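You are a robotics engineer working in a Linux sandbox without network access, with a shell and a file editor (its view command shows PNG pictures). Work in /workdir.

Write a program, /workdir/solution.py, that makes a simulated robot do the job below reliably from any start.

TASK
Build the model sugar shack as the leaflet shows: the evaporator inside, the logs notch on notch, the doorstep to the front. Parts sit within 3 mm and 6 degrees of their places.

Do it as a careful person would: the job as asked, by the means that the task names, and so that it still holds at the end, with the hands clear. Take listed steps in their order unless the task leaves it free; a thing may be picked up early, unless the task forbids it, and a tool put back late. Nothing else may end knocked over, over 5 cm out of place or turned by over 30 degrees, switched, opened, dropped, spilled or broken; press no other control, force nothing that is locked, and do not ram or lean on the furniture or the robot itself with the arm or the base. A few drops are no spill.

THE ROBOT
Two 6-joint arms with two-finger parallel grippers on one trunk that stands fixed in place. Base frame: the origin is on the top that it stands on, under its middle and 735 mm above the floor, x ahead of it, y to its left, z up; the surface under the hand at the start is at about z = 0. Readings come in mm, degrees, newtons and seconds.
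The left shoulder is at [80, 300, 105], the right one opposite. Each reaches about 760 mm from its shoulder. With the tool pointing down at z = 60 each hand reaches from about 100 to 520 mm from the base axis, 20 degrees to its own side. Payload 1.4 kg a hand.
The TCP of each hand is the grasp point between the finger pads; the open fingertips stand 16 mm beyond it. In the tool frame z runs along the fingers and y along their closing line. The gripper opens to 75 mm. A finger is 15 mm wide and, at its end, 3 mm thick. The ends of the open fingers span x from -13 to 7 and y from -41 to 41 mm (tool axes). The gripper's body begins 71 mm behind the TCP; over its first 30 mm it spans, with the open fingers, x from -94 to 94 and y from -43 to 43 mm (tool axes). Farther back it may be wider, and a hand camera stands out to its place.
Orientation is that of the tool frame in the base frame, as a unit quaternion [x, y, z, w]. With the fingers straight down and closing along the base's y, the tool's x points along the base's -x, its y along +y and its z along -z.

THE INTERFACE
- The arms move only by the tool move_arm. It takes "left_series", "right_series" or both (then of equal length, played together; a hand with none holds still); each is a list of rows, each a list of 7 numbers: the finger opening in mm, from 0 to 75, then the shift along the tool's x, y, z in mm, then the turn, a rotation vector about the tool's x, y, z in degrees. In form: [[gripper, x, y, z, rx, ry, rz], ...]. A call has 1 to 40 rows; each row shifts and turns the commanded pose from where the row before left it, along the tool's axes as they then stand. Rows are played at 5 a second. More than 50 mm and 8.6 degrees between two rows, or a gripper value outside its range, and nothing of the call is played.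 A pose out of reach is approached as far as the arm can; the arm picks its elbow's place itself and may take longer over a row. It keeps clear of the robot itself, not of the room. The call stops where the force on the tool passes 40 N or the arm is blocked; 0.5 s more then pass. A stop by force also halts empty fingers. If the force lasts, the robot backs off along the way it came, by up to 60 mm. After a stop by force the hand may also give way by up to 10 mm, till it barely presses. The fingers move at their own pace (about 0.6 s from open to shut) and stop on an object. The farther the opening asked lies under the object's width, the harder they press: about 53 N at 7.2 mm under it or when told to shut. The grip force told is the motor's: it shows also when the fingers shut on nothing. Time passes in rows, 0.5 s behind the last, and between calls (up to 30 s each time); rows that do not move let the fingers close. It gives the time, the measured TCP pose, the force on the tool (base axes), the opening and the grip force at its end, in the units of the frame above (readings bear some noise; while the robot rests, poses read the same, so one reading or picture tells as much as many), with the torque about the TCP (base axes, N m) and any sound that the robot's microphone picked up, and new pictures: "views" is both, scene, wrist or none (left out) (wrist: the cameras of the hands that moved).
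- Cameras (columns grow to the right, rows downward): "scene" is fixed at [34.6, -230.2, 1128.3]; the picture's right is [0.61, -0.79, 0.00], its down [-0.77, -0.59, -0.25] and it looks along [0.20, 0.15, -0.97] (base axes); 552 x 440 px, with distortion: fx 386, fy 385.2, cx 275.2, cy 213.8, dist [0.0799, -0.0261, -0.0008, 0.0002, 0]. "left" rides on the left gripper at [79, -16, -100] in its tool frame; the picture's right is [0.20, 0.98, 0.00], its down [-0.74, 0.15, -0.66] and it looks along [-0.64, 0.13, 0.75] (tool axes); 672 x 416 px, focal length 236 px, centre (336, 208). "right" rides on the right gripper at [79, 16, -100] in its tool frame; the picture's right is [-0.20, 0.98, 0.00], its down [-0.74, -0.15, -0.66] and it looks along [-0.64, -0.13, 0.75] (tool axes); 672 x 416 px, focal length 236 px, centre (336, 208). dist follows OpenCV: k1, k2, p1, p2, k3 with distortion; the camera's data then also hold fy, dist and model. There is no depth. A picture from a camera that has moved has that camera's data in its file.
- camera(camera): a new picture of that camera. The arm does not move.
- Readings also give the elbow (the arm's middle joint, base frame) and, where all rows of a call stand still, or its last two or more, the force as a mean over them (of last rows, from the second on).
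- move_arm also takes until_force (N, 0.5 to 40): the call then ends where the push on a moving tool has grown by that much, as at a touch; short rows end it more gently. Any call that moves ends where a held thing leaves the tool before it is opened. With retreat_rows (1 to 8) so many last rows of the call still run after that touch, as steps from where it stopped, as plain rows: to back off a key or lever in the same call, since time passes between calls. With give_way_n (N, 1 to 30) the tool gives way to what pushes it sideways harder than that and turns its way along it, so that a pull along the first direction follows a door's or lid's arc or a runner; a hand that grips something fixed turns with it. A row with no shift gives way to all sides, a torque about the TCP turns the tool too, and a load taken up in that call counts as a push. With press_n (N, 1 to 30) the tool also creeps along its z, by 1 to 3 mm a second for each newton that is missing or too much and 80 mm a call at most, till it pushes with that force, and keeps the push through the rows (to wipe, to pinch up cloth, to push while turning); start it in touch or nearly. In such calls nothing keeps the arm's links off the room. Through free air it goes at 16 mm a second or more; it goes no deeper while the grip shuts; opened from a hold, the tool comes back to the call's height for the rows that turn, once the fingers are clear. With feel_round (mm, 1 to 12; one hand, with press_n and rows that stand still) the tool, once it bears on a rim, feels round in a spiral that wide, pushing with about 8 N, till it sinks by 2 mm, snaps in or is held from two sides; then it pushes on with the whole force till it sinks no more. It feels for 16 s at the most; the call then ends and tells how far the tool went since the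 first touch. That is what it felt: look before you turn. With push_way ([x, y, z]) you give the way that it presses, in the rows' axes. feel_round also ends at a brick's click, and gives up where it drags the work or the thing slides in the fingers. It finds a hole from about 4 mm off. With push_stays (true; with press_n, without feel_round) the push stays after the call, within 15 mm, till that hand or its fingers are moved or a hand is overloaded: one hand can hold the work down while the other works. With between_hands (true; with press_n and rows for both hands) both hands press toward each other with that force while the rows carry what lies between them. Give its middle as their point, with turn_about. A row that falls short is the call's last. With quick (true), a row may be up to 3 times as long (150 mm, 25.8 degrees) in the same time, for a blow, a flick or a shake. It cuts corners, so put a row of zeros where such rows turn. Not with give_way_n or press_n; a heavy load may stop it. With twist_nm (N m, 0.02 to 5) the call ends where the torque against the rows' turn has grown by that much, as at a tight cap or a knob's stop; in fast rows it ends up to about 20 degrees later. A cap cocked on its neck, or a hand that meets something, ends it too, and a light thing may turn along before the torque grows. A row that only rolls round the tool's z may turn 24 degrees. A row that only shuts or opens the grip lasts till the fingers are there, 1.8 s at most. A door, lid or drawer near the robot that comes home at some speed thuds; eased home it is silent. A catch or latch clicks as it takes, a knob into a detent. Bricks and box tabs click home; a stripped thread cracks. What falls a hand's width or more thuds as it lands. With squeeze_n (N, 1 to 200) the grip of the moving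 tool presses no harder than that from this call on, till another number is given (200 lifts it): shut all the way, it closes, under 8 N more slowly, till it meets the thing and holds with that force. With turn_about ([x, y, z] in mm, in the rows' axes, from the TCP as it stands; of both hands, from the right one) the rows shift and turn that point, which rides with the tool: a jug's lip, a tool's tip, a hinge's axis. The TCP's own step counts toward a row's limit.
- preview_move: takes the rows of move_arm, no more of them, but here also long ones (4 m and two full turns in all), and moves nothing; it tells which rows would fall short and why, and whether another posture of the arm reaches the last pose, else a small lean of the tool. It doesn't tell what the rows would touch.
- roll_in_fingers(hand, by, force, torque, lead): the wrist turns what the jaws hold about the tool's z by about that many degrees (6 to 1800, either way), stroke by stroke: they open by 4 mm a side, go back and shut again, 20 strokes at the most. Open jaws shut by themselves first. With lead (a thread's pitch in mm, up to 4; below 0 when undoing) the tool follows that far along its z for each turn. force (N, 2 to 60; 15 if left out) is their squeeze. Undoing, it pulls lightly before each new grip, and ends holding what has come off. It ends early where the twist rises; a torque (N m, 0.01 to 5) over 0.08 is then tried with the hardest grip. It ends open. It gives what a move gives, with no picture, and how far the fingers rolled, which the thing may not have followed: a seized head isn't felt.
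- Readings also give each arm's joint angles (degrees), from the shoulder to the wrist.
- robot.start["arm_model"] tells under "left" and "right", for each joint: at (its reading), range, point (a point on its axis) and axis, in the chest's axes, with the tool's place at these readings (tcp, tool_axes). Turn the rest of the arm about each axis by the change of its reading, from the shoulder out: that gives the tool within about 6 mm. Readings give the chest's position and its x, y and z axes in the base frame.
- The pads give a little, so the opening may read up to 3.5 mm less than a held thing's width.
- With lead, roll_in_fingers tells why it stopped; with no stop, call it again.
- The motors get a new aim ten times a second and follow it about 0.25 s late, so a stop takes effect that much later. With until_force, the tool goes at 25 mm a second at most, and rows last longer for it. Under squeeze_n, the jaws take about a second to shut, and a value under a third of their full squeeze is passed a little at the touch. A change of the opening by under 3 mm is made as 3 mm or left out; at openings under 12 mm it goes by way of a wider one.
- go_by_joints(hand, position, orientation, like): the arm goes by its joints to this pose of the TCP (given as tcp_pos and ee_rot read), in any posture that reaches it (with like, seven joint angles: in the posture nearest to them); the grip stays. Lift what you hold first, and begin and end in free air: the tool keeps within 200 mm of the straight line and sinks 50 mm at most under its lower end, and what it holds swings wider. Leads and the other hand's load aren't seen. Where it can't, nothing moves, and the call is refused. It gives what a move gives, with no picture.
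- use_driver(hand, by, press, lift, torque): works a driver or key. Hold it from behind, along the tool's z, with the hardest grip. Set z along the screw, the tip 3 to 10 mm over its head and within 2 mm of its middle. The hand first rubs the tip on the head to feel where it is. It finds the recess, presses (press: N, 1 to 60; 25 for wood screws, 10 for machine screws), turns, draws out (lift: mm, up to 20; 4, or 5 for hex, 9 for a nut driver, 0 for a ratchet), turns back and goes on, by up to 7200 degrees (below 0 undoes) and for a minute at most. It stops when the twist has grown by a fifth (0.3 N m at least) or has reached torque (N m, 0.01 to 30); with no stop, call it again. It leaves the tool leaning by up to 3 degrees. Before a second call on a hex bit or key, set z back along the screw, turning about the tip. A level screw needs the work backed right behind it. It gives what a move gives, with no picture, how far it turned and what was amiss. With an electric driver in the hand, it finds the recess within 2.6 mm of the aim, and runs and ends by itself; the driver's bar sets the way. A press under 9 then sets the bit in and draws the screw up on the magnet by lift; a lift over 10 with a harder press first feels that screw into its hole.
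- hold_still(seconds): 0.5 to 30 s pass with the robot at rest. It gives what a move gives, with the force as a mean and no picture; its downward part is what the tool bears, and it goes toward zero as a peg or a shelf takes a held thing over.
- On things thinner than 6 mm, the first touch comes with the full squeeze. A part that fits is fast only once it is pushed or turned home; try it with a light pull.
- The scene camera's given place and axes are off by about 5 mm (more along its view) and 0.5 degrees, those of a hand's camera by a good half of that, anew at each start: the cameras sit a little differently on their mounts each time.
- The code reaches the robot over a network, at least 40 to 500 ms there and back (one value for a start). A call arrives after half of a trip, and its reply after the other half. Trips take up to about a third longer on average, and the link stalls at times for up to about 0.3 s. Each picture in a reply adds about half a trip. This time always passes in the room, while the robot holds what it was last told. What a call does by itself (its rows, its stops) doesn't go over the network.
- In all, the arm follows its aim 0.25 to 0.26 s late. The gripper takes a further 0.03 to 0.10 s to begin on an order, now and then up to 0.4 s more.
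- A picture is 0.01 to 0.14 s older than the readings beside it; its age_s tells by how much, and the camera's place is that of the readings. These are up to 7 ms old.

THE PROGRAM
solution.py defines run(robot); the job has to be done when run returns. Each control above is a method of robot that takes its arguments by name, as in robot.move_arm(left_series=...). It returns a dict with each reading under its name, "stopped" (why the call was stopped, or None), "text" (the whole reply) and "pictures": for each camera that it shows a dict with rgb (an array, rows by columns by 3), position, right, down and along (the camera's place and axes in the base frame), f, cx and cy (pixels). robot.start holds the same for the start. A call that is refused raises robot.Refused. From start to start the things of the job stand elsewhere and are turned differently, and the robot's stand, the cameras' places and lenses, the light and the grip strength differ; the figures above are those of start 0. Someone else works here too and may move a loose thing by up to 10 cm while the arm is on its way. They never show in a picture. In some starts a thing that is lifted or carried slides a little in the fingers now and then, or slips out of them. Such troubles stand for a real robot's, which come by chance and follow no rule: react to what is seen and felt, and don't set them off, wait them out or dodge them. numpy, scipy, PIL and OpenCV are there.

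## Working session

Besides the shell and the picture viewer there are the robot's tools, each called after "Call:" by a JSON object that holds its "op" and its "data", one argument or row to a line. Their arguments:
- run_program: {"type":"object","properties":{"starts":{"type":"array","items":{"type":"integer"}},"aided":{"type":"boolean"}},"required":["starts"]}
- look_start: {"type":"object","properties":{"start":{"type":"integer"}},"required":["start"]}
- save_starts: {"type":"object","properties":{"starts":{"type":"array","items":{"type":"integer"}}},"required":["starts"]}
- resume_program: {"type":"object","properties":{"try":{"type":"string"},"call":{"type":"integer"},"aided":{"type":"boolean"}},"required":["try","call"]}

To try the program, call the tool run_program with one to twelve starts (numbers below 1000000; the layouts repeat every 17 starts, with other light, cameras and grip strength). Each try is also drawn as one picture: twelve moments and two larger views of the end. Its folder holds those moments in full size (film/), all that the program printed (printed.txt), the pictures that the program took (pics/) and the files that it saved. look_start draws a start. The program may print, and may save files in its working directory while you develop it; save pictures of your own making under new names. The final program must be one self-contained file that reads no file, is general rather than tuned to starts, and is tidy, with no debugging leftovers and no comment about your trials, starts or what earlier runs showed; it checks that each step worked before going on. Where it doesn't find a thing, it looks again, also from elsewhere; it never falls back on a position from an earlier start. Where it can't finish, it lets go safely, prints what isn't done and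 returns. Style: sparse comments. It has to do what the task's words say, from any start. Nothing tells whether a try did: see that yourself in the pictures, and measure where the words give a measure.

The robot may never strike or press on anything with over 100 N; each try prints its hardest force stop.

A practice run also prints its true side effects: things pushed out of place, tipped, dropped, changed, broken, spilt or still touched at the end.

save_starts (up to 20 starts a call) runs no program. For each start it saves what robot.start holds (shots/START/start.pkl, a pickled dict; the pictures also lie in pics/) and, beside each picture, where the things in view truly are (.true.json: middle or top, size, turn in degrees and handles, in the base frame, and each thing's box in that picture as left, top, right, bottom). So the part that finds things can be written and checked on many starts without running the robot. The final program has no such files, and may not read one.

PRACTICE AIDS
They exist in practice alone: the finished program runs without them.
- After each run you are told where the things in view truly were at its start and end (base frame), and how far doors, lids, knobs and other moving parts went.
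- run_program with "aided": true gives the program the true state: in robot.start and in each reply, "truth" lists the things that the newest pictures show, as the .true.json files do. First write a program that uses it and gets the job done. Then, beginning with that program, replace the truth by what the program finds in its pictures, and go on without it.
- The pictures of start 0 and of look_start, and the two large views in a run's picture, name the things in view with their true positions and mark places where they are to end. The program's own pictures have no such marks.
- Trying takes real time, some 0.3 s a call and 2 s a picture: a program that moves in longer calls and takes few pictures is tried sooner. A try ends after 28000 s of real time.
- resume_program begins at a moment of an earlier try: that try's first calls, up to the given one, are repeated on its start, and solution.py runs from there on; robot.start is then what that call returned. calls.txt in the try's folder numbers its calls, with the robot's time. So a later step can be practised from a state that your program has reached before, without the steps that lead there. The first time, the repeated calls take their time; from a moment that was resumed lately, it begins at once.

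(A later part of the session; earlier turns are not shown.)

View /workdir/view/f.png

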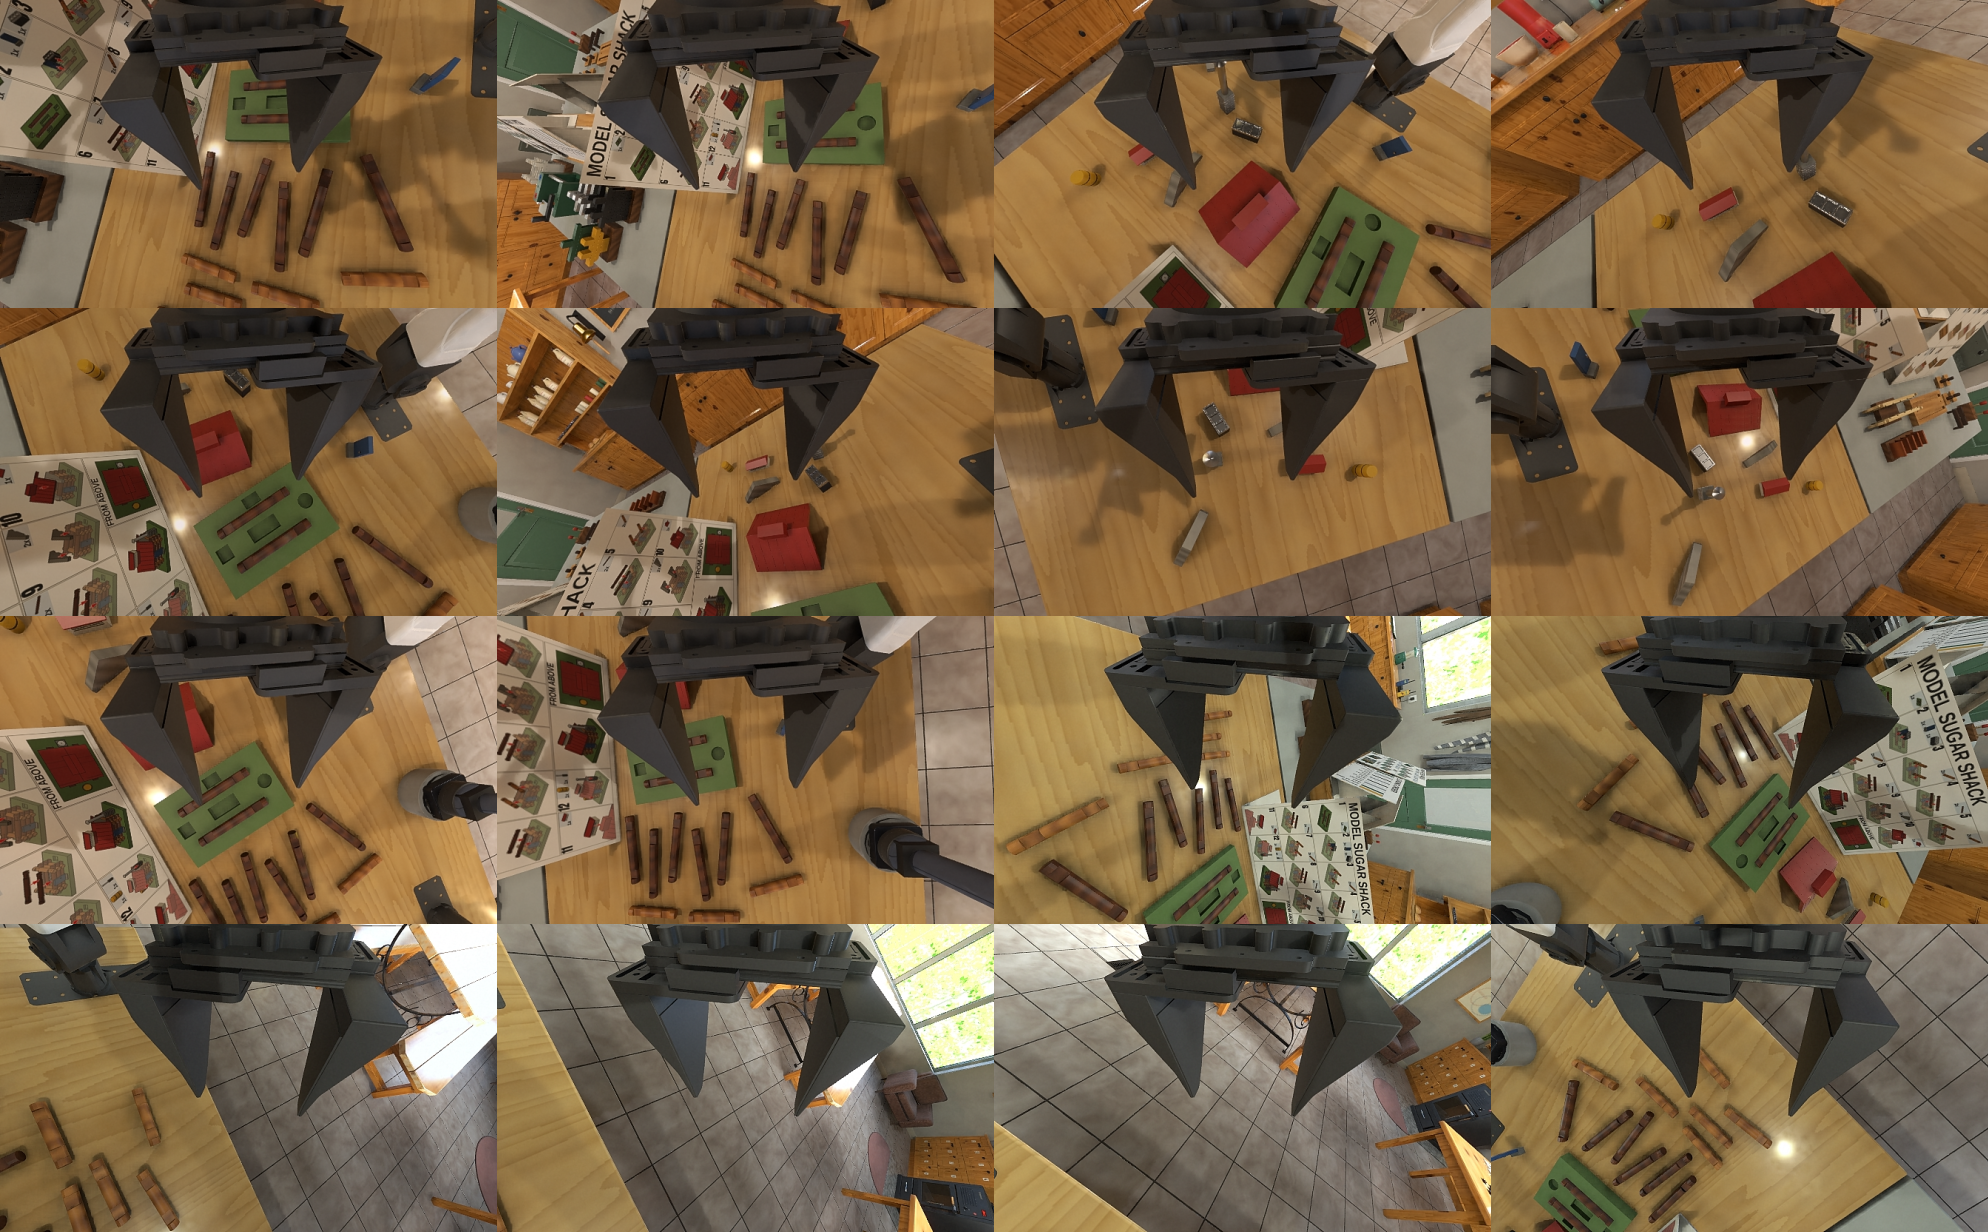

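```bash
cd /workdir && ls && wc -l src/*.py && cat src/a_geom.py src/b_parts.py
```

```text
T5.txt
__pycache__
ba.py
base004.pkl
build.py
cal.py
chain0.py
col0.py
dev.py
fing.py
geo.py
kin.py
lib.py
meas.py
meas006.pkl
meas2.py
mock.py
mont.py
old_geom.py
old_vision.py
pics
replay.py
rl.py
runs
shots
solution.py
src
start0
t1.py
t10.py
t11.py
t12.py
t2.py
t3.py
t4.py
t5.py
t6.py
t7.py
t8.py
t9.py
view
x006.pkl
x_survey.py
  202 src/a_geom.py
  127 src/b_parts.py
   17 src/c0_colour.py
  306 src/c1_vision.py
   75 src/d_belief.py
  246 src/e_arm.py
   61 src/f_plan.py
  160 src/g_scene.py
 1194 total
"""Builds the model sugar shack: finds the parts with the hand cameras and sets them in the leaflet's order."""
import itertools
from types import SimpleNamespace as Fit

import cv2
import numpy as np
from scipy.linalg import block_diag
from scipy.spatial import ConvexHull
from scipy.spatial.transform import Rotation

# ---------------------------------------------------------------- poses (4 x 4, mm, degrees)

X, Y, Z = np.eye(3)
SAME = np.eye(4)


def pose(place=(0, 0, 0), axes=np.eye(3)):
    T = np.eye(4)
    T[:3, :3], T[:3, 3] = axes, place
    return T


def turn(axis, degrees):
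    return pose(axes=Rotation.from_rotvec(np.asarray(axis, float) * degrees, degrees=True).as_matrix())


def spin(axis, degrees):
    """Rotation matrices about the x, y or z axis (0, 1, 2) for an array of angles."""
    a = np.radians(degrees)
    R = np.zeros(np.shape(a) + (3, 3))
    i, j = (axis + 1) % 3, (axis + 2) % 3
    R[..., axis, axis] = 1
    R[..., i, i] = R[..., j, j] = np.cos(a)
    R[..., j, i], R[..., i, j] = np.sin(a), -np.sin(a)
    return R


def aligned(a, b):
    """The least turn that takes direction a to direction b."""
    axis = np.cross(a, b)
    sine = np.linalg.norm(axis)
    return turn(axis / sine if sine > 1e-9 else X, np.degrees(np.arctan2(sine, np.dot(a, b))))


def inv(T):
    return pose(-T[:3, :3].T @ T[:3, 3], T[:3, :3].T)


def carry(T, points):
    return np.asarray(points, float) @ np.swapaxes(T[..., :3, :3], -1, -2) + T[..., None, :3, 3]


def shifted(T, by):
    T = T.copy()
    T[..., :3, 3] += by
    return T


def twist_pose(v):
    return pose(v[:3], Rotation.from_rotvec(v[3:]).as_matrix())


def pose_twist(T):
    return np.r_[T[:3, 3], Rotation.from_matrix(T[:3, :3]).as_rotvec()]


def adjoint(T):
    A = np.zeros((6, 6))
    A[:3, :3] = A[3:, 3:] = T[:3, :3]
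    A[:3, 3:] = np.cross(T[:3, 3], T[:3, :3].T).T
    return A


def gap(A, B):
    """Distance and angle between two poses."""
    v = pose_twist(inv(A) @ B)
    return np.linalg.norm(v[:3]), np.degrees(np.linalg.norm(v[3:]))


def blend(A, B, share):
    return A @ twist_pose(pose_twist(inv(A) @ B) * share)


def spread(mm, degrees, axes=SAME):
    """Covariance of a pose from its standard deviations along the given axes."""
    A = adjoint(axes)
    return A * np.r_[np.broadcast_to(mm, 3), np.radians(np.broadcast_to(degrees, 3))] ** 2 @ A.T


# ---------------------------------------------------------------- shapes

def box(x, y, z):
    spans = [s if isinstance(s, tuple) else (-s, s) for s in (x, y, z)]
    return np.array(list(itertools.product(*spans)), float)


def prism(outline, x):
    return np.array([(end, y, z) for end in (x if isinstance(x, tuple) else (-x, x)) for y, z in outline], float)


def ring(radius, z, sides=16):
    a = (np.arange(sides) + .5) * 2 * np.pi / sides
    return np.c_[radius * np.cos(a), radius * np.sin(a), np.full(sides, z)]


def lathe(*profile, sides=16):
    return np.vstack([ring(radius, z, sides) for radius, z in profile])


def rim(x, y, z):
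    return np.array([(x[0], y[0], z), (x[1], y[0], z), (x[1], y[1], z), (x[0], y[1], z)], float)


class Shape:
    """A union of convex solids (corner points, material), with outlines drawn on upward faces."""

    def __init__(self, solids, outlines=()):
        self.solids = [(np.asarray(points, float), MATERIALS.index(material)) for points, material in solids]
        self.corners = np.vstack([points for points, _ in self.solids] + list(outlines))
        planes, self.first, face_material, edges, sides = [], [], [], [], []
        offset = 0
        for points, material in self.solids:
            equations = ConvexHull(points).equations
            equations = equations[np.unique(equations.round(4) + 0., axis=0, return_index=True)[1]]
            on = np.abs(points @ equations[:, :3].T + equations[:, 3]) < 1e-3
            for a, b in zip(*np.nonzero(np.triu(on.T.astype(int) @ on == 2, 1))):
                edges.append(np.flatnonzero(on[:, a] & on[:, b]) + offset)
                sides.append((equations[a, :3], equations[b, :3]))
            self.first.append(len(planes))
            planes += list(equations)
            face_material += [material] * len(equations)
            offset += len(points)
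        solid_edges = len(edges)
        for outline in outlines:
            edges += [(offset + i, offset + (i + 1) % len(outline)) for i in range(len(outline))]
            sides += [(Z, Z)] * len(outline)
            offset += len(outline)
        self.planes, self.edges, self.sides = np.array(planes), np.array(edges), np.array(sides)
        self.face_material = np.array(face_material)
        self.drawn = np.arange(len(edges)) >= solid_edges
        self.sharp = self.drawn | ((self.sides[:, 0] * self.sides[:, 1]).sum(1) < .72)
        self.size = np.linalg.norm(np.ptp(self.corners, axis=0))

    def cast(self, origin, rays):
        """Depth and face of each ray's first hit (inf for a miss)."""
        slope = rays @ self.planes[:, :3].T
        slope[slope == 0] = 1e-12
        t = -(self.planes[:, :3] @ origin + self.planes[:, 3]) / slope
        entering = np.where(slope < 0, t, -np.inf)
        enter = np.maximum.reduceat(entering, self.first, axis=1)
        leave = np.minimum.reduceat(np.where(slope > 0, t, np.inf), self.first, axis=1)
        depth = np.where((enter < leave) & (enter > 0), enter, np.inf).min(1)
        return depth, (entering == depth[:, None]).argmax(1)

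    def distance(self, points):
        """How far points are outside the shape (a lower bound; below zero inside)."""
        heights = points @ self.planes[:, :3].T + self.planes[:, 3]
        return np.maximum.reduceat(heights, self.first, axis=1).min(1)

    def scatter(self, count):
        """Points spread over the surface, with their normals (as long as their share of area) and materials."""
        faces, normals, materials = [], [], []
        for points, material in self.solids:
            hull = ConvexHull(points)
            faces += list(points[hull.simplices])
            normals += list(hull.equations[:, :3])
            materials += [material] * len(hull.simplices)
        faces = np.array(faces)
        total = np.cumsum(np.linalg.norm(np.cross(faces[:, 1] - faces[:, 0], faces[:, 2] - faces[:, 0]), axis=1)) / 2
        k = np.searchsorted(total, (np.arange(count) + .5) * total[-1] / count)
        points = (faces[k] * np.random.default_rng(0).dirichlet((1.3,) * 3, count)[..., None]).sum(1)
        normals, materials = np.array(normals)[k], np.array(materials)[k]
        bare = self.distance(points + .3 * normals) > 0
        return points[bare], normals[bare] * total[-1] / count, materials[bare]

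    def skin(self, spacing, count):
        """Points along the edges and on the faces."""
        lines = [np.linspace(a, b, 2 + int(np.linalg.norm(b - a) / spacing)) for a, b in self.corners[self.edges]]
        points = np.vstack(lines + [self.scatter(count)[0]])
        return points[np.unique((points * 2 / spacing).round(), axis=0, return_index=True)[1]]


class Obstacles:
    """The table and bodies (shape, pose) on it."""

    def __init__(self, bodies):
        corners = [carry(T, shape.corners) for shape, T in bodies]
        self.bodies = [(shape, inv(T)) for shape, T in bodies]
        self.low, self.high = np.array([c.min(0) for c in corners]), np.array([c.max(0) for c in corners])

    def clearance(self, balls, radii, most):
        """The room, up to most, that each set of balls has."""
        points, radii = balls.reshape(-1, 3), np.broadcast_to(radii, balls.shape[:2]).ravel()
        room = np.minimum(points[:, 2] - radii, most)
        low, high = points - (radii + most)[:, None], points + (radii + most)[:, None]
        for i in np.flatnonzero(((self.low < high.max(0)) & (self.high > low.min(0))).all(1)):
            near = np.flatnonzero(low[:, 2] < self.high[i, 2])
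            near = near[((low[near] < self.high[i]) & (high[near] > self.low[i])).all(1)]
            if len(near):
                shape, back = self.bodies[i]
                room[near] = np.minimum(room[near], shape.distance(carry(back, points[near])) - radii[near])
        return room.reshape(balls.shape[:2]).min(1)
# ---------------------------------------------------------------- the kit

MATERIALS = ['table', 'light wood', 'dark wood', 'green', 'red', 'blue', 'yellow', 'grey', 'dark', 'white', 'steel']
HALF_TURNS = [SAME, turn(Z, 180)]
LOG_TURNS = HALF_TURNS + [turn(X, 180), turn(Y, 180)]


class Kind:
    """A kind of part. A pinch is (middle, closing axis, width, depths of the fingertips past the middle, cost)."""

    def __init__(self, name, count, shape, symmetries=(SAME,), pinches=(), lookalikes=()):
        self.name, self.count, self.shape = name, count, shape
        self.symmetries, self.lookalikes = np.array(symmetries), lookalikes
        self.surface = shape.scatter(500)
        self.skin = shape.skin(7, 200)
        volumes = [ConvexHull(points).volume for points, _ in shape.solids]
        self.middle = np.average([points.mean(0) for points, _ in shape.solids], 0, volumes)
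        self.rests = self.stable_poses() if pinches else [SAME]
        grasps = [(pose(middle) @ aligned(Y, side * np.array(axis, float)) @ turn(Y, angle), width, depths, cost)
                  for middle, axis, width, depths, cost in pinches for side in (1, -1) for angle in range(0, 360, 10)]
        grasps = [(G @ pose((0, 0, depth - TIP)), width, cost + .3 * (1 - depth / max(depths)))
                  for G, width, depths, cost in grasps for depth in depths]
        self.grasps, self.widths, self.costs = (np.array([grasp[i] for grasp in grasps]) for i in range(3))

    def stable_poses(self):
        """The ways in which it can lie on the table, upright first."""
        planes = ConvexHull(self.shape.corners).equations
        downs = []
        for plane in planes[np.argsort(planes[:, 2])]:
            foot = self.middle - plane[:3] * (plane[:3] @ self.middle + plane[3])
            others = planes[planes[:, :3] @ plane[:3] < .995]
            known = any((self.symmetries[:, :3, :3] @ down @ plane[:3]).max() > .96 for down in downs)
            if not known and (others[:, :3] @ foot + others[:, 3]).max() < -.3:
                downs.append(plane[:3])
        turns = [aligned(down, -Z) for down in downs]
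        return [shifted(T, -Z * carry(T, self.shape.corners)[:, 2].min()) for T in turns]


def log_solids(half, notch, material, sill=False):
    body = [tuple(corner) for corner in ring(9 / np.cos(np.pi / 12), 0, 12)[:, :2]]
    neck = [(s * y, t * z) for s in (-1, 1) for t in (-1, 1) for y, z in ((9, 2.41), (7.75, 4.5))]
    if sill:
        body, neck = ([(y, z) for y, z in outline if z > 0] + [(9, 0), (-9, 0)] for outline in (body, neck))
    solids = [prism(body, notch - 10)]
    for s in (-1, 1):
        solids += [prism(body, (s * (notch + 10), s * half)), prism(neck, (s * (notch - 10), s * (notch + 10)))]
    return [(points, material) for points in solids]


def log_kind(name, half, notch, material, offsets):
    pinches = [((x, 0, 0), turn(X, roll)[:3, 1], 18, (0, 2, 4, 6), abs(x) / 60)
               for roll in range(0, 180, 30) for x in offsets]
    return Kind(name, 6, Shape(log_solids(half, notch, material)), LOG_TURNS, pinches)


def base_shape():
    sills = [(points + (4, y, 22), material) for y in (-34, 34)
             for points, material in log_solids(75, 54, 'dark wood', sill=True)]
    pockets = [rim((-25, 33), (-13, 13), 22), rim((-20, 12), (-65.3, -45.3), 22), rim((75, 101), (-13, 13), 22),
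               ring(14, 22) - 88 * X]
    return Shape([(box(112, 74, (0, 22)), 'green')] + sills, pockets)


def gable_shape():
    solids = [prism([(-55, 4.5), (55, 4.5), (55, 10.5), (0, 49), (-55, 10.5)], 9), box(9, 24, (0, 4.5)),
              box(9, (44, 55), (0, 4.5)), box(9, (-55, -44), (0, 4.5))]
    return Shape([(points, 'grey') for points in solids])


def roof_shape():
    def slab(side, width, top, bottom):
        return [corner for t in (top, bottom) for corner in
                ((0, 50.3 - 1.22 * t), (side * (width - .573 * t), 50.3 - .7 * width - .819 * t))]

    solids = [box(29, 11, (42, 66))]
    for side in (-1, 1):
        solids.append(prism(slab(side, 64, 0, 3), 69))
        solids += [prism(slab(side, 61.3, 3, 9), (end * 65, end * 69)) for end in (-1, 1)]
    return Shape([(points, 'red') for points in solids])


def around(step):
    return [turn(Z, angle) for angle in range(0, 360, step)]


TIP = 16
LEAFLET = Kind('leaflet', 1, Shape([(prism([(0, 0), (4, 0), (148, 262), (144, 264)], 212), 'white')]))
BASE = Kind('base', 1, base_shape(), lookalikes=[turn(Z, 180)])
ROOF = Kind('roof', 1, roof_shape(), HALF_TURNS, [((0, 0, 58), Y, 22, (6, 11), 0)])
CUPOLA = Kind('cupola', 1, Shape([(box(33.2, 16.1, (0, 19.5)), 'white'),
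                                  (prism([(-18, 19.5), (18, 19.5), (0, 30)], 37.2), 'red')]),
              HALF_TURNS, [((0, 0, 19), Y, 36, (7, 12), 0)])
GABLE = Kind('gable', 2, gable_shape(), HALF_TURNS,
             [((0, y, z), X, 18, (6, 14), abs(y) / 60) for y, z in ((0, 30), (-18, 22), (18, 22))])
LONG_LOG = log_kind('long log', 75, 54, 'dark wood', (0, -12, 12, -22, 22, -32, 32))
SHORT_LOG = log_kind('short log', 55, 34, 'light wood', (0, -12, 12))
CHIMNEY = Kind('chimney', 1, Shape([(box(11.8, 11.8, (0, 58)), 'grey'), (lathe((6.5, 58), (6.5, 132)), 'steel'),
                                    (lathe((10, 132), (1, 139.3)), 'steel')]), around(90),
               [((0, 0, 46), axis, 23.6, (6, 14), 0) for axis in (X, Y)]
               + [((0, 0, z), T[:3, 0], 13, (12,), z / 200) for z in (78, 95, 112) for T in around(30)[:6]])
EVAPORATOR = Kind('evaporator', 1, Shape([(box(27.9, 11.7, (0, 26)), 'dark'), (box(27, 11.4, (26, 33.7)), 'steel')]),
                  HALF_TURNS, [((0, 0, 22), Y, 23.4, (4, 8), 0), ((0, 0, 22), X, 55.8, (4, 8), .2)])
DOOR = Kind('door', 1, Shape([(box(14.8, 8.9, (0, 11.2)), 'grey'), (box(14.8, (1.2, 8.9), (11.2, 56)), 'blue')]),
            pinches=[((0, 5, 46), Y, 7.7, (4, 9), .2), ((0, 5, 42), X, 29.6, (4, 14), 0)],
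            lookalikes=[pose((0, 10, 0)) @ turn(Z, 180)])
BARREL = Kind('barrel', 1, Shape([(lathe((11.6, 0), (13, 2.7), (13, 37.3), (11.6, 40), sides=24), 'yellow')]),
              around(30), [((0, 0, 27), T[:3, 0], 26, (4, 11), 0) for T in around(30)[:6]])
KINDS = [LEAFLET, BASE, ROOF, CUPOLA, BARREL, DOOR, GABLE, EVAPORATOR, CHIMNEY, LONG_LOG, SHORT_LOG]


class Step:
    """A part's place on the base, and how deep it goes into what holds it."""

    def __init__(self, kind, place, depth, yaw=0):
        self.kind, self.seat, self.depth = kind, pose(place) @ turn(Z, yaw), depth
        self.thing = None


def leaflet_steps():
    floor = 13
    steps = [Step(DOOR, (-4, -55.3, floor), 22 - floor), Step(EVAPORATOR, (4, 0, floor), 22 - floor)]
    for z in (31, 49, 67):
        steps += [Step(SHORT_LOG, (4 + x, 0, z), 4.5, 90) for x in (-54, 54)]
        steps += [Step(LONG_LOG, (4, y, z + 9), 4.5) for y in (34, -34)]
    steps += [Step(GABLE, (4 + x, 0, 76), 4.5) for x in (-54, 54)]
    return steps + [Step(ROOF, (4, 0, 79), 8), Step(CUPOLA, (4, 0, 129.3), 16),
                    Step(BARREL, (-88, 0, floor), 22 - floor), Step(CHIMNEY, (88, 0, floor), 22 - floor)]
```

```bash
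cd /workdir && cat src/c0_colour.py src/c1_vision.py src/d_belief.py
```

```text
# ---------------------------------------------------------------- colours

# Per material, blobs of log(red / green), log(green / blue) and log(green), each less the table's:
# share, mean, standard deviations, correlations.
COLOURS = {
    'table': [(1, 0, 0, 0, .045, .1, .45, 0, 0, 0)],
    'light wood': [(1, .25, .06, -.4, .09, .16, .45, 0, 0, 0)],
    'dark wood': [(1, .25, -.3, -.8, .13, .12, .45, 0, 0, 0)],
    'green': [(1, -.55, -.1, -.2, .1, .13, .5, 0, 0, 0)],
    'red': [(1, .73, -.42, -.9, .25, .1, .5, 0, 0, 0)],
    'blue': [(1, -.62, -.97, -.7, .2, .2, .5, 0, 0, 0)],
    'yellow': [(1, .03, .73, 0, .08, .25, .4, 0, 0, 0)],
    'grey': [(1, -.15, -.28, -.3, .06, .11, .35, 0, 0, 0)],
    'dark': [(1, -.19, -.41, -1.1, .08, .1, .4, 0, 0, 0)],
    'white': [(1, -.17, -.37, .3, .05, .08, .35, 0, 0, 0)],
    'steel': [(1, -.17, -.37, -.1, .1, .2, .8, 0, 0, 0)],
}
COLOUR_LOW, COLOUR_STEP, COLOUR_BINS = np.array([-1.3, -1.7, -2.6]), np.array([.03, .05, .15]), np.array([100, 70, 28])
GREYS = np.isin(MATERIALS + [''], ['grey', 'dark', 'white', 'steel'])
ALIKE = np.eye(len(GREYS), dtype=bool) | np.outer(GREYS, GREYS)


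def colour_table():
    """Log densities of every colour bin for each material and, last, for an unknown background."""
    colours = COLOUR_LOW + (np.indices(COLOUR_BINS).reshape(3, -1).T + .5) * COLOUR_STEP
    density = np.zeros((len(colours), len(MATERIALS)))
    for i, material in enumerate(MATERIALS):
        for share, *blob in COLOURS[material]:
            ab, al, bl = blob[6:]
            covariance = np.array([[1, ab, al], [ab, 1, bl], [al, bl, 1]]) * np.outer(blob[3:6], blob[3:6])
            d = colours - blob[:3]
            square = (d @ np.linalg.inv(covariance) * d).sum(1)
            density[:, i] += share * (1 + square / 9) ** -6 / np.sqrt(np.linalg.det(covariance))
    return np.float32(np.log(np.c_[density, .8 * density[:, 0] + .2 * density.mean(1)] + .3))


COLOUR_TABLE = colour_table()


def colour_features(rgb):
    red, green, blue = np.moveaxis(np.log(rgb + 6), -1, 0)
    return np.stack([red - green, green - blue, green], -1)


# ---------------------------------------------------------------- pictures

def camera_pose(picture):
    axes = np.array([picture['right'], picture['down'], picture['along']], float).T
    return pose(picture['position'], Rotation.from_matrix(axes).as_matrix())


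class View:
    """A picture with its optics. Poses handed to it are in the camera's frame."""

    def __init__(self, picture, camera, table_colour=(.3, .55, 4.7)):
        self.rgb = np.asarray(picture['rgb'], np.float32)
        self.height, self.width = self.rgb.shape[:2]
        self.focal = np.array([picture['f'], picture.get('fy', picture['f'])], float)
        self.centre = np.array([picture['cx'], picture['cy']], float) - .5
        if picture.get('dist') is not None:
            K = np.array([[self.focal[0], 0, self.centre[0]], [0, self.focal[1], self.centre[1]], [0, 0, 1]])
            self.rgb = cv2.undistort(self.rgb, K, np.array(picture['dist'], float))
        features = colour_features(cv2.GaussianBlur(self.rgb, (0, 0), .7))
        self.table_colour = self.wood_colour(features, camera, table_colour)
        bins = np.clip((features - self.table_colour - COLOUR_LOW) / COLOUR_STEP, 0, COLOUR_BINS - 1).astype(np.int32)
        self.colour = np.ravel_multi_index(np.moveaxis(bins, -1, 0), COLOUR_BINS)

    def wood_colour(self, features, camera, before):
        """The table's colour, against which all others are taken."""
        pixels = self.grid(6)
        x, y, _ = self.on_level(camera, pixels, 0).T
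        seen = features[pixels[:, 1], pixels[:, 0]][(x > 0) & (x < 650) & (abs(y) < 650)]
        wood = seen[(seen[:, 0] > .03) & (seen[:, 0] < .6) & (seen[:, 1] > .22) & (seen[:, 1] > .9 * seen[:, 0])]
        return np.median(wood, 0) if len(wood) > 250 else np.array(before)

    def grid(self, step):
        return np.mgrid[step // 2:self.height:step, step // 2:self.width:step].reshape(2, -1)[::-1].T

    def project(self, points):
        return points[..., :2] / np.maximum(points[..., 2:], 1) * self.focal + self.centre

    def rays(self, pixels):
        return np.c_[(pixels - self.centre) / self.focal, np.ones(len(pixels))]

    def on_level(self, camera, pixels, height):
        rays = self.rays(pixels) @ camera[:3, :3].T
        return camera[:3, 3] + rays * (height - camera[2, 3]) / np.minimum(rays[:, 2:], -1e-6)

    def inside(self, pixels, margin=0):
        u, v = pixels[..., 0], pixels[..., 1]
        return (u >= margin) & (v >= margin) & (u <= self.width - 1 - margin) & (v <= self.height - 1 - margin)

    def at(self, image, pixels):
        u, v = (np.clip(pixels[..., i] + .5, 0, n - 1).astype(int) for i, n in enumerate((self.width, self.height)))
        return image[v, u]

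    def odds(self, pixels, material, other=-1):
        """Log odds that the pixels show the material rather than the other."""
        colour = self.at(self.colour, pixels)
        return np.clip(COLOUR_TABLE[colour, material] - COLOUR_TABLE[colour, other], -2, 2)

    def covered(self, bodies):
        """The picture's part that the bodies cover."""
        mask = np.zeros((self.height, self.width), np.uint8)
        for shape, T in bodies:
            for points, _ in shape.solids:
                points = carry(T, points)
                front, back = points[points[:, 2] > 8], points[points[:, 2] <= 8]
                if len(front):
                    cut = front[:, None] + (back - front[:, None]) * (front[:, None, 2:] - 8) / (
                        front[:, None, 2:] - back[:, 2:])
                    outline = np.int32(np.rint(self.project(np.vstack([front, cut.reshape(-1, 3)]))))
                    cv2.fillConvexPoly(mask, cv2.convexHull(outline), 1)
        return mask

    def bounds(self, shape, T):
        corners = carry(T, shape.corners)
        if corners[:, 2].min() < 5:
            return np.array([[0, 0], [self.width, self.height]]) - 1e4 * (corners[:, 2].max() < 5)
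        outline = self.project(corners)
        return np.array([outline.min(0), outline.max(0)])

    def near(self, bodies, others, margin=30):
        """Those of the others that may overlap the bodies in the picture."""
        own = np.vstack([self.bounds(*body) for body in bodies])
        low, high = own.min(0) - margin, own.max(0) + margin
        return [other for other in others for a, b in [self.bounds(*other)] if ((a < high) & (b > low)).all()]

    def cast(self, bodies, pixels):
        """Depth, body, material and normal seen at the pixels."""
        rays = self.rays(pixels)
        depth, body = np.full(len(rays), np.inf), np.full(len(rays), -1)
        material, normal = np.full(len(rays), -1), np.zeros((len(rays), 3))
        for i, (shape, T) in enumerate(bodies):
            low, high = self.bounds(shape, T)
            near = np.flatnonzero(((pixels >= low) & (pixels <= high)).all(1))
            if len(near):
                t, face = shape.cast(-T[:3, 3] @ T[:3, :3], rays[near] @ T[:3, :3])
                closer = t < depth[near]
                near, face = near[closer], face[closer]
                depth[near], body[near] = t[closer], i
                material[near], normal[near] = shape.face_material[face], shape.planes[face, :3] @ T[:3, :3].T
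        return depth, body, material, normal

    def appearance(self, kinds, hiders):
        """Pixels that parts (kind, pose) should show, what share of them that is, and the mean odds of their colours."""
        points = np.vstack([carry(T, kind.surface[0]) for kind, T in kinds])
        normals = np.vstack([kind.surface[1] @ T[:3, :3].T for kind, T in kinds])
        materials = np.concatenate([kind.surface[2] for kind, _ in kinds])
        area = np.maximum(-(points * normals).sum(1), 0) * self.focal.prod() / np.maximum(points[:, 2], 40) ** 3
        pixels = self.project(points)
        shown = np.flatnonzero((area > 0) & (points[:, 2] > 10) & self.inside(pixels))
        if not len(shown):
            return 0, 0, 0
        depth, body = self.cast([(kind.shape, T) for kind, T in kinds] + hiders, pixels[shown])[:2]
        bare = depth > points[shown, 2] - 1
        shown, area[shown[~bare & (body < len(kinds))]] = shown[bare], 0
        seen = area[shown].sum() + 1e-9
        return seen, seen / (area.sum() + 1e-9), area[shown] @ self.odds(pixels[shown], materials[shown]) / seen

    def edge_points(self, bodies, hiders, spacing):
        """Points on the bodies' visible edges, with their outward normals and the materials on both sides."""
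        found = []
        for i, (shape, T) in enumerate(bodies):
            ends = carry(T, shape.corners)[shape.edges]
            facing = (shape.sides @ T[:3, :3].T * ends[:, :1]).sum(2) < 0
            use = (facing[:, 0] != facing[:, 1]) | (facing[:, 0] & shape.sharp)
            use = np.flatnonzero(use & (ends[:, :, 2].min(1) > 10))
            run = np.diff(self.project(ends[use]), axis=1)[:, 0]
            length = np.linalg.norm(run, axis=1) + 1e-9
            count = np.where(length > 1.5, np.clip(np.round(length / spacing), 1, 150), 0).astype(int)
            k = np.repeat(np.arange(len(use)), count)
            share = (np.arange(len(k)) - (np.cumsum(count) - count)[k] + .5) / count[k]
            a, b = ends[use[k], 0], ends[use[k], 1]
            share = share * a[:, 2] / (share * a[:, 2] + (1 - share) * b[:, 2])
            found.append(np.c_[a + (b - a) * share[:, None], (run / length[:, None])[k, ::-1] * (1, -1),
                               np.minimum(length / np.maximum(count, 1) / spacing, 1)[k], shape.drawn[use[k]],
                               np.full(len(k), i)])
        found = np.vstack(found)
        found = found[self.inside(self.project(found[:, :3]), 3)]
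        points, normals, drawn = found[:, :3], found[:, 3:5], found[:, 6] > 0
        pixels = self.project(points)
        seen = self.cast(bodies + hiders, np.vstack([pixels - .4 * normals, pixels + .4 * normals]))
        depth, body, material, normal = (np.stack(np.split(a, 2)) for a in seen)
        miss = np.abs(depth - points[:, 2])
        own = (body == found[:, 7]) & (miss < 1 + .02 * points[:, 2])
        flip = own[1] & (~own[0] | (miss[1] < miss[0]))
        normals = np.where(flip[:, None], -normals, normals)
        inner, outer = np.where(flip, material[::-1], material)
        beyond = np.where(flip, depth[0], depth[1]) - points[:, 2]
        differs = (inner != outer) | ((normal[0] * normal[1]).sum(1) < .72) | (beyond > 2 + .02 * points[:, 2])
        keep = own.any(0) & (differs | drawn) & (beyond > -1 - .02 * points[:, 2])
        return dict(points=points[keep], pixels=pixels[keep], normals=normals[keep], weight=found[keep, 5],
                    inner=inner[keep], outer=outer[keep])

    def edge_scores(self, edges, reach):
        """How much each place along the edge points' normals looks like that edge, in half-pixel steps."""
        steps = np.arange(-reach - 4, reach + 4.1, .5)
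        grid = edges['pixels'][:, None] + edges['normals'][:, None] * steps[:, None]
        along = edges['normals'][:, None, ::-1] * (1.2, -1.2)
        colour = sum(cv2.remap(self.rgb, np.float32(grid + k * along), None, cv2.INTER_LINEAR,
                               borderMode=cv2.BORDER_REPLICATE) for k in (-1, 0, 1)) / 3
        contrast = np.linalg.norm(colour[:, 10:-6] - colour[:, 6:-10], axis=2)
        strength = contrast / (contrast + 6 + .12 * colour[:, 8:-8].mean(2))
        total = np.cumsum(self.odds(grid, edges['inner'][:, None], edges['outer'][:, None]), axis=1)
        drop = ((total[:, 7:-9] - total[:, 1:-15]) - (total[:, 14:-2] - total[:, 8:-8])) / 6 / 3.5
        agreement = np.where(ALIKE[edges['inner'], edges['outer']][:, None], .45, np.clip(.15 + drop, .02, 1))
        return strength * agreement * self.inside(grid[:, 8:-8], 1), contrast

    def fit(self, bodies, start, prior, hiders, spacing=4):
        """Move bodies, given relative to a frame, as one onto their edges in the picture.

        The prior is the covariance of the frame's error along its own axes."""
        frame, stiffness = start, np.linalg.inv(prior)
        for stage, width in enumerate((0, 0, 2.2, 1.3, .8)):
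            edges = self.edge_points([(shape, frame @ T) for shape, T in bodies], hiders, spacing)
            if len(edges['points']) < 8:
                return None
            p, n, weight = edges['points'], edges['normals'] * self.focal, edges['weight']
            pull = np.c_[n, -(n * p[:, :2]).sum(1) / p[:, 2]] / p[:, 2:] @ frame[:3, :3]
            J = np.c_[pull, np.cross(carry(inv(frame), p), pull)]
            moved = pose_twist(inv(start) @ frame)
            if not width:
                wander = np.percentile(np.sqrt(((J @ prior) * J).sum(1)), 80)
                reach = int(np.clip(2.5 * wander, 4, 8 if stage else 45))
                scores = self.edge_scores(edges, reach)[0] * weight[:, None]
                frame = frame @ twist_pose(best_shift(scores, J, moved, stiffness, reach))
                continue
            reach = int(2.5 * width + 1.5)
            scores, contrast = self.edge_scores(edges, reach)
            steps = np.arange(-reach, reach + .1, .5)
            peak = (contrast[:, 1:-1] >= contrast[:, :-2]) & (contrast[:, 1:-1] >= contrast[:, 2:])
            k = 1 + (scores[:, 1:-1] * peak * np.exp(-.5 * (steps[1:-1] / (1.5 * width)) ** 2)).argmax(1)
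            rows = np.arange(len(k))
            a, b, c = (contrast[rows, k + i] for i in (-1, 0, 1))
            offset = steps[k] + np.clip(.25 * (c - a) / np.maximum(2 * b - a - c, 1e-6), -.25, .25)
            quality = scores[rows, k] * peak[rows, k - 1]
            shift = np.zeros(6)
            for _ in range(4):
                close = np.clip(1 - ((offset - J @ shift) / (2.5 * width)) ** 2, 0, 1) ** 2
                trusted = J.T * weight * quality * close
                shift = np.linalg.solve(trusted @ J + stiffness, trusted @ offset - stiffness @ moved)
            frame = frame @ twist_pose(shift)
        matched = (np.abs(offset - J @ shift) < 1.2) & (quality > .08)
        return Fit(frame=frame, information=trusted @ J, pull=trusted @ (offset - J @ shift), edges=edges,
                   matched=matched, count=weight.sum(), match=weight @ matched / weight.sum(),
                   score=weight @ (quality * close) / weight.sum())

    def guesses(self, camera, kind, rest, free, rng):
        """Poses on the table at which the colours of the free pixels suggest this kind, best first."""
        points, normals, materials = kind.surface
        points, normals = carry(rest, points), normals @ rest[:3, :3].T
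        use = rng.permutation(np.flatnonzero(normals[:, 2] > -.5 * np.linalg.norm(normals, axis=1)))[:110]
        points, normals, materials = points[use], normals[use], materials[use]
        middle = (points.min(0) + points.max(0)) / 2
        grown = 1 + np.clip(10 / np.ptp(points, axis=0), .15, .6)
        points = np.vstack([points, middle + (points - middle) * grown]) - middle * (1, 1, 0)
        normals = np.vstack([normals, normals * grown.prod() / grown])
        back, materials = inv(camera), np.tile(materials, 2)

        def merit(guess):
            T = np.tile(SAME, (len(guess), 1, 1))
            T[:, :3, :3], T[:, :2, 3] = spin(2, guess[:, 2]), guess[:, :2]
            T = np.float32(back @ T)
            p = np.float32(carry(T, points))
            area = np.maximum(-np.einsum('gpk,gpk->gp', p, np.float32(normals) @ T[:, :3, :3].swapaxes(1, 2)), 0)
            pixels = self.project(p)
            odds = area * self.odds(pixels, materials) * self.inside(pixels) * self.at(free, pixels)
            own, wide = np.split(odds, 2, 1)
            spill = np.maximum(np.maximum(wide, 0).sum(1) - np.maximum(own, 0).sum(1), 0)
            return (own.sum(1) - spill) / (area[:, :len(use)].sum(1) + 1e-9)

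        pixels = self.grid(2)
        odds = np.max([self.odds(pixels, m) for m in np.unique(materials)], 0) * self.at(free, pixels)
        odds = np.maximum(odds, 0).reshape((self.height // 2, -1))
        radius = kind.shape.size * self.focal[0] / camera[2, 3] / 2
        blobs = cv2.GaussianBlur(odds, (0, 0), 1 + radius / 16) - .9 * cv2.blur(odds, (int(radius) + 9,) * 2)
        places = self.on_level(camera, pixels, middle[2])[:, :2]
        chance = np.maximum(blobs.ravel() - .25, 0) * in_reach(places) * (
            np.linalg.norm(places - camera[:2, 3], axis=1) < 1.8 * camera[2, 3])
        if np.count_nonzero(chance) < 6:
            return
        guess = np.c_[places[rng.choice(len(chance), 2000, p=chance / chance.sum())], rng.uniform(0, 360, 2000)]
        guess[:, :2] += rng.normal(0, kind.shape.size / 30, (2000, 2))
        merits = merit(guess)
        for _ in range(kind.count + 3):
            best = guess[merits.argmax()]
            if merits.max() < .1:
                return
            for width in (1, .5, .25):
                tries = best + np.r_[np.zeros((1, 3)), rng.normal(0, width, (120, 3))] * (
                    kind.shape.size / 12, kind.shape.size / 12, 14)
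                scores = merit(tries)
                best = tries[scores.argmax()]
            if scores.max() > .3:
                yield pose((*best[:2], 0)) @ turn(Z, best[2]) @ shifted(rest, -middle * (1, 1, 0))
            merits[np.linalg.norm(guess[:, :2] - best[:2], axis=1) < kind.shape.size / 6] = 0
            merits[merits.argmax()] *= np.linalg.norm(guess[merits.argmax(), :2] - best[:2]) > kind.shape.size / 3
            keep = np.argsort(-merits)[:300]
            guess, merits = guess[keep], np.minimum(merits[keep], merit(guess[keep]))


def in_reach(places):
    return (places[..., 0] > -90) & (np.hypot(places[..., 0] - 60, abs(places[..., 1]) - 300) < 740)


def best_shift(scores, J, moved, stiffness, reach):
    """Search the pose shift under which most edge points land on edges, narrowing a cloud of guesses."""
    rng, mean = np.random.default_rng(0), np.zeros(6)
    cloud = np.linalg.inv(stiffness + (J.T @ J) / len(J) / reach ** 2 * 2)
    pick = np.arange(0, len(J), 1 + len(J) // 160)
    scores, J = np.float32(scores[pick]), J[pick]
    for _ in range(7 if reach > 8 else 3):
        blur = max(1, round(1.2 * np.sqrt(((J @ cloud) * J).sum(1).mean())))
        smooth = cv2.blur(cv2.dilate(scores, np.ones((1, blur))), (blur | 1, 1))
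        smooth[:, [0, -1]] = smooth.mean(1, keepdims=True)
        guesses = mean + rng.standard_normal((600, 6)) @ np.linalg.cholesky(cloud).T
        k = np.clip(np.rint(2 * (guesses @ J.T + reach)), 0, scores.shape[1] - 1).astype(int)
        total = guesses + moved
        merit = smooth[np.arange(len(J)), k].mean(1) - .003 * ((total @ stiffness) * total).sum(1)
        best = guesses[np.argsort(-merit)[:30]]
        mean, cloud = best.mean(0), np.cov(best.T) + .12 * cloud
    return mean
# ---------------------------------------------------------------- estimating poses

class Belief:
    """One Kalman filter over the errors of the arms, the cameras and the things."""

    def __init__(self):
        self.P = np.zeros((0, 0))
        self.members = []

    def add(self, member, covariance):
        member.slot = np.arange(len(covariance)) + len(self.P)
        self.members.append(member)
        self.P = block_diag(self.P, covariance)

    def remove(self, member):
        self.members.remove(member)
        self.P = np.delete(np.delete(self.P, member.slot, 0), member.slot, 1)
        for other in self.members:
            other.slot = other.slot - len(member.slot) * (other.slot > member.slot[0])

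    def renew(self, member, J, noise):
        """The member's error becomes J times all errors, plus noise."""
        self.P[member.slot] = J @ self.P
        self.P[:, member.slot] = self.P @ J.T
        self.P[np.ix_(member.slot, member.slot)] += noise

    def update(self, J, information, pull):
        """Take in a measurement, given as its information and that times its residual."""
        cross = self.P @ J.T
        gain = cross @ np.linalg.inv(np.eye(len(J)) + information @ J @ cross)
        self.P -= gain @ information @ cross.T
        self.P = (self.P + self.P.T) / 2
        errors = gain @ pull
        for member in self.members:
            member.correct(errors[member.slot])


class Frame:
    """An uncertain pose relative to a parent (None for the table); its error is taken along its own axes."""

    def __init__(self, belief, parent, local, covariance):
        self.belief, self.parent, self.local = belief, parent, local
        belief.add(self, covariance)

    def correct(self, error):
        self.local = self.local @ twist_pose(error)

    def placed(self):
        return self.parent.placed() @ self.local if self.parent else self.local

    def jacobian(self):
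        J = adjoint(inv(self.local)) @ self.parent.jacobian() if self.parent else np.zeros((6, len(self.belief.P)))
        J[:, self.slot] += np.eye(6)
        return J

    def seen_from(self, other):
        """Its pose in the other's frame, and that pose's Jacobian."""
        if other is None:
            return self.placed(), self.jacobian()
        T = inv(other.placed()) @ self.placed()
        return T, self.jacobian() - adjoint(inv(T)) @ other.jacobian()

    def attach(self, parent, noise):
        self.local, J = self.seen_from(parent)
        self.parent = parent
        self.belief.renew(self, J, noise)

    def loosen(self, noise, keep=1.):
        self.belief.renew(self, keep * np.eye(len(self.belief.P))[self.slot], noise)

    def constrain(self, other, T, covariance):
        """Learn that its pose in the other's frame is near T."""
        now, J = self.seen_from(other)
        information = np.linalg.inv(covariance)
        self.belief.update(J, information, information @ pose_twist(inv(now) @ T))
```

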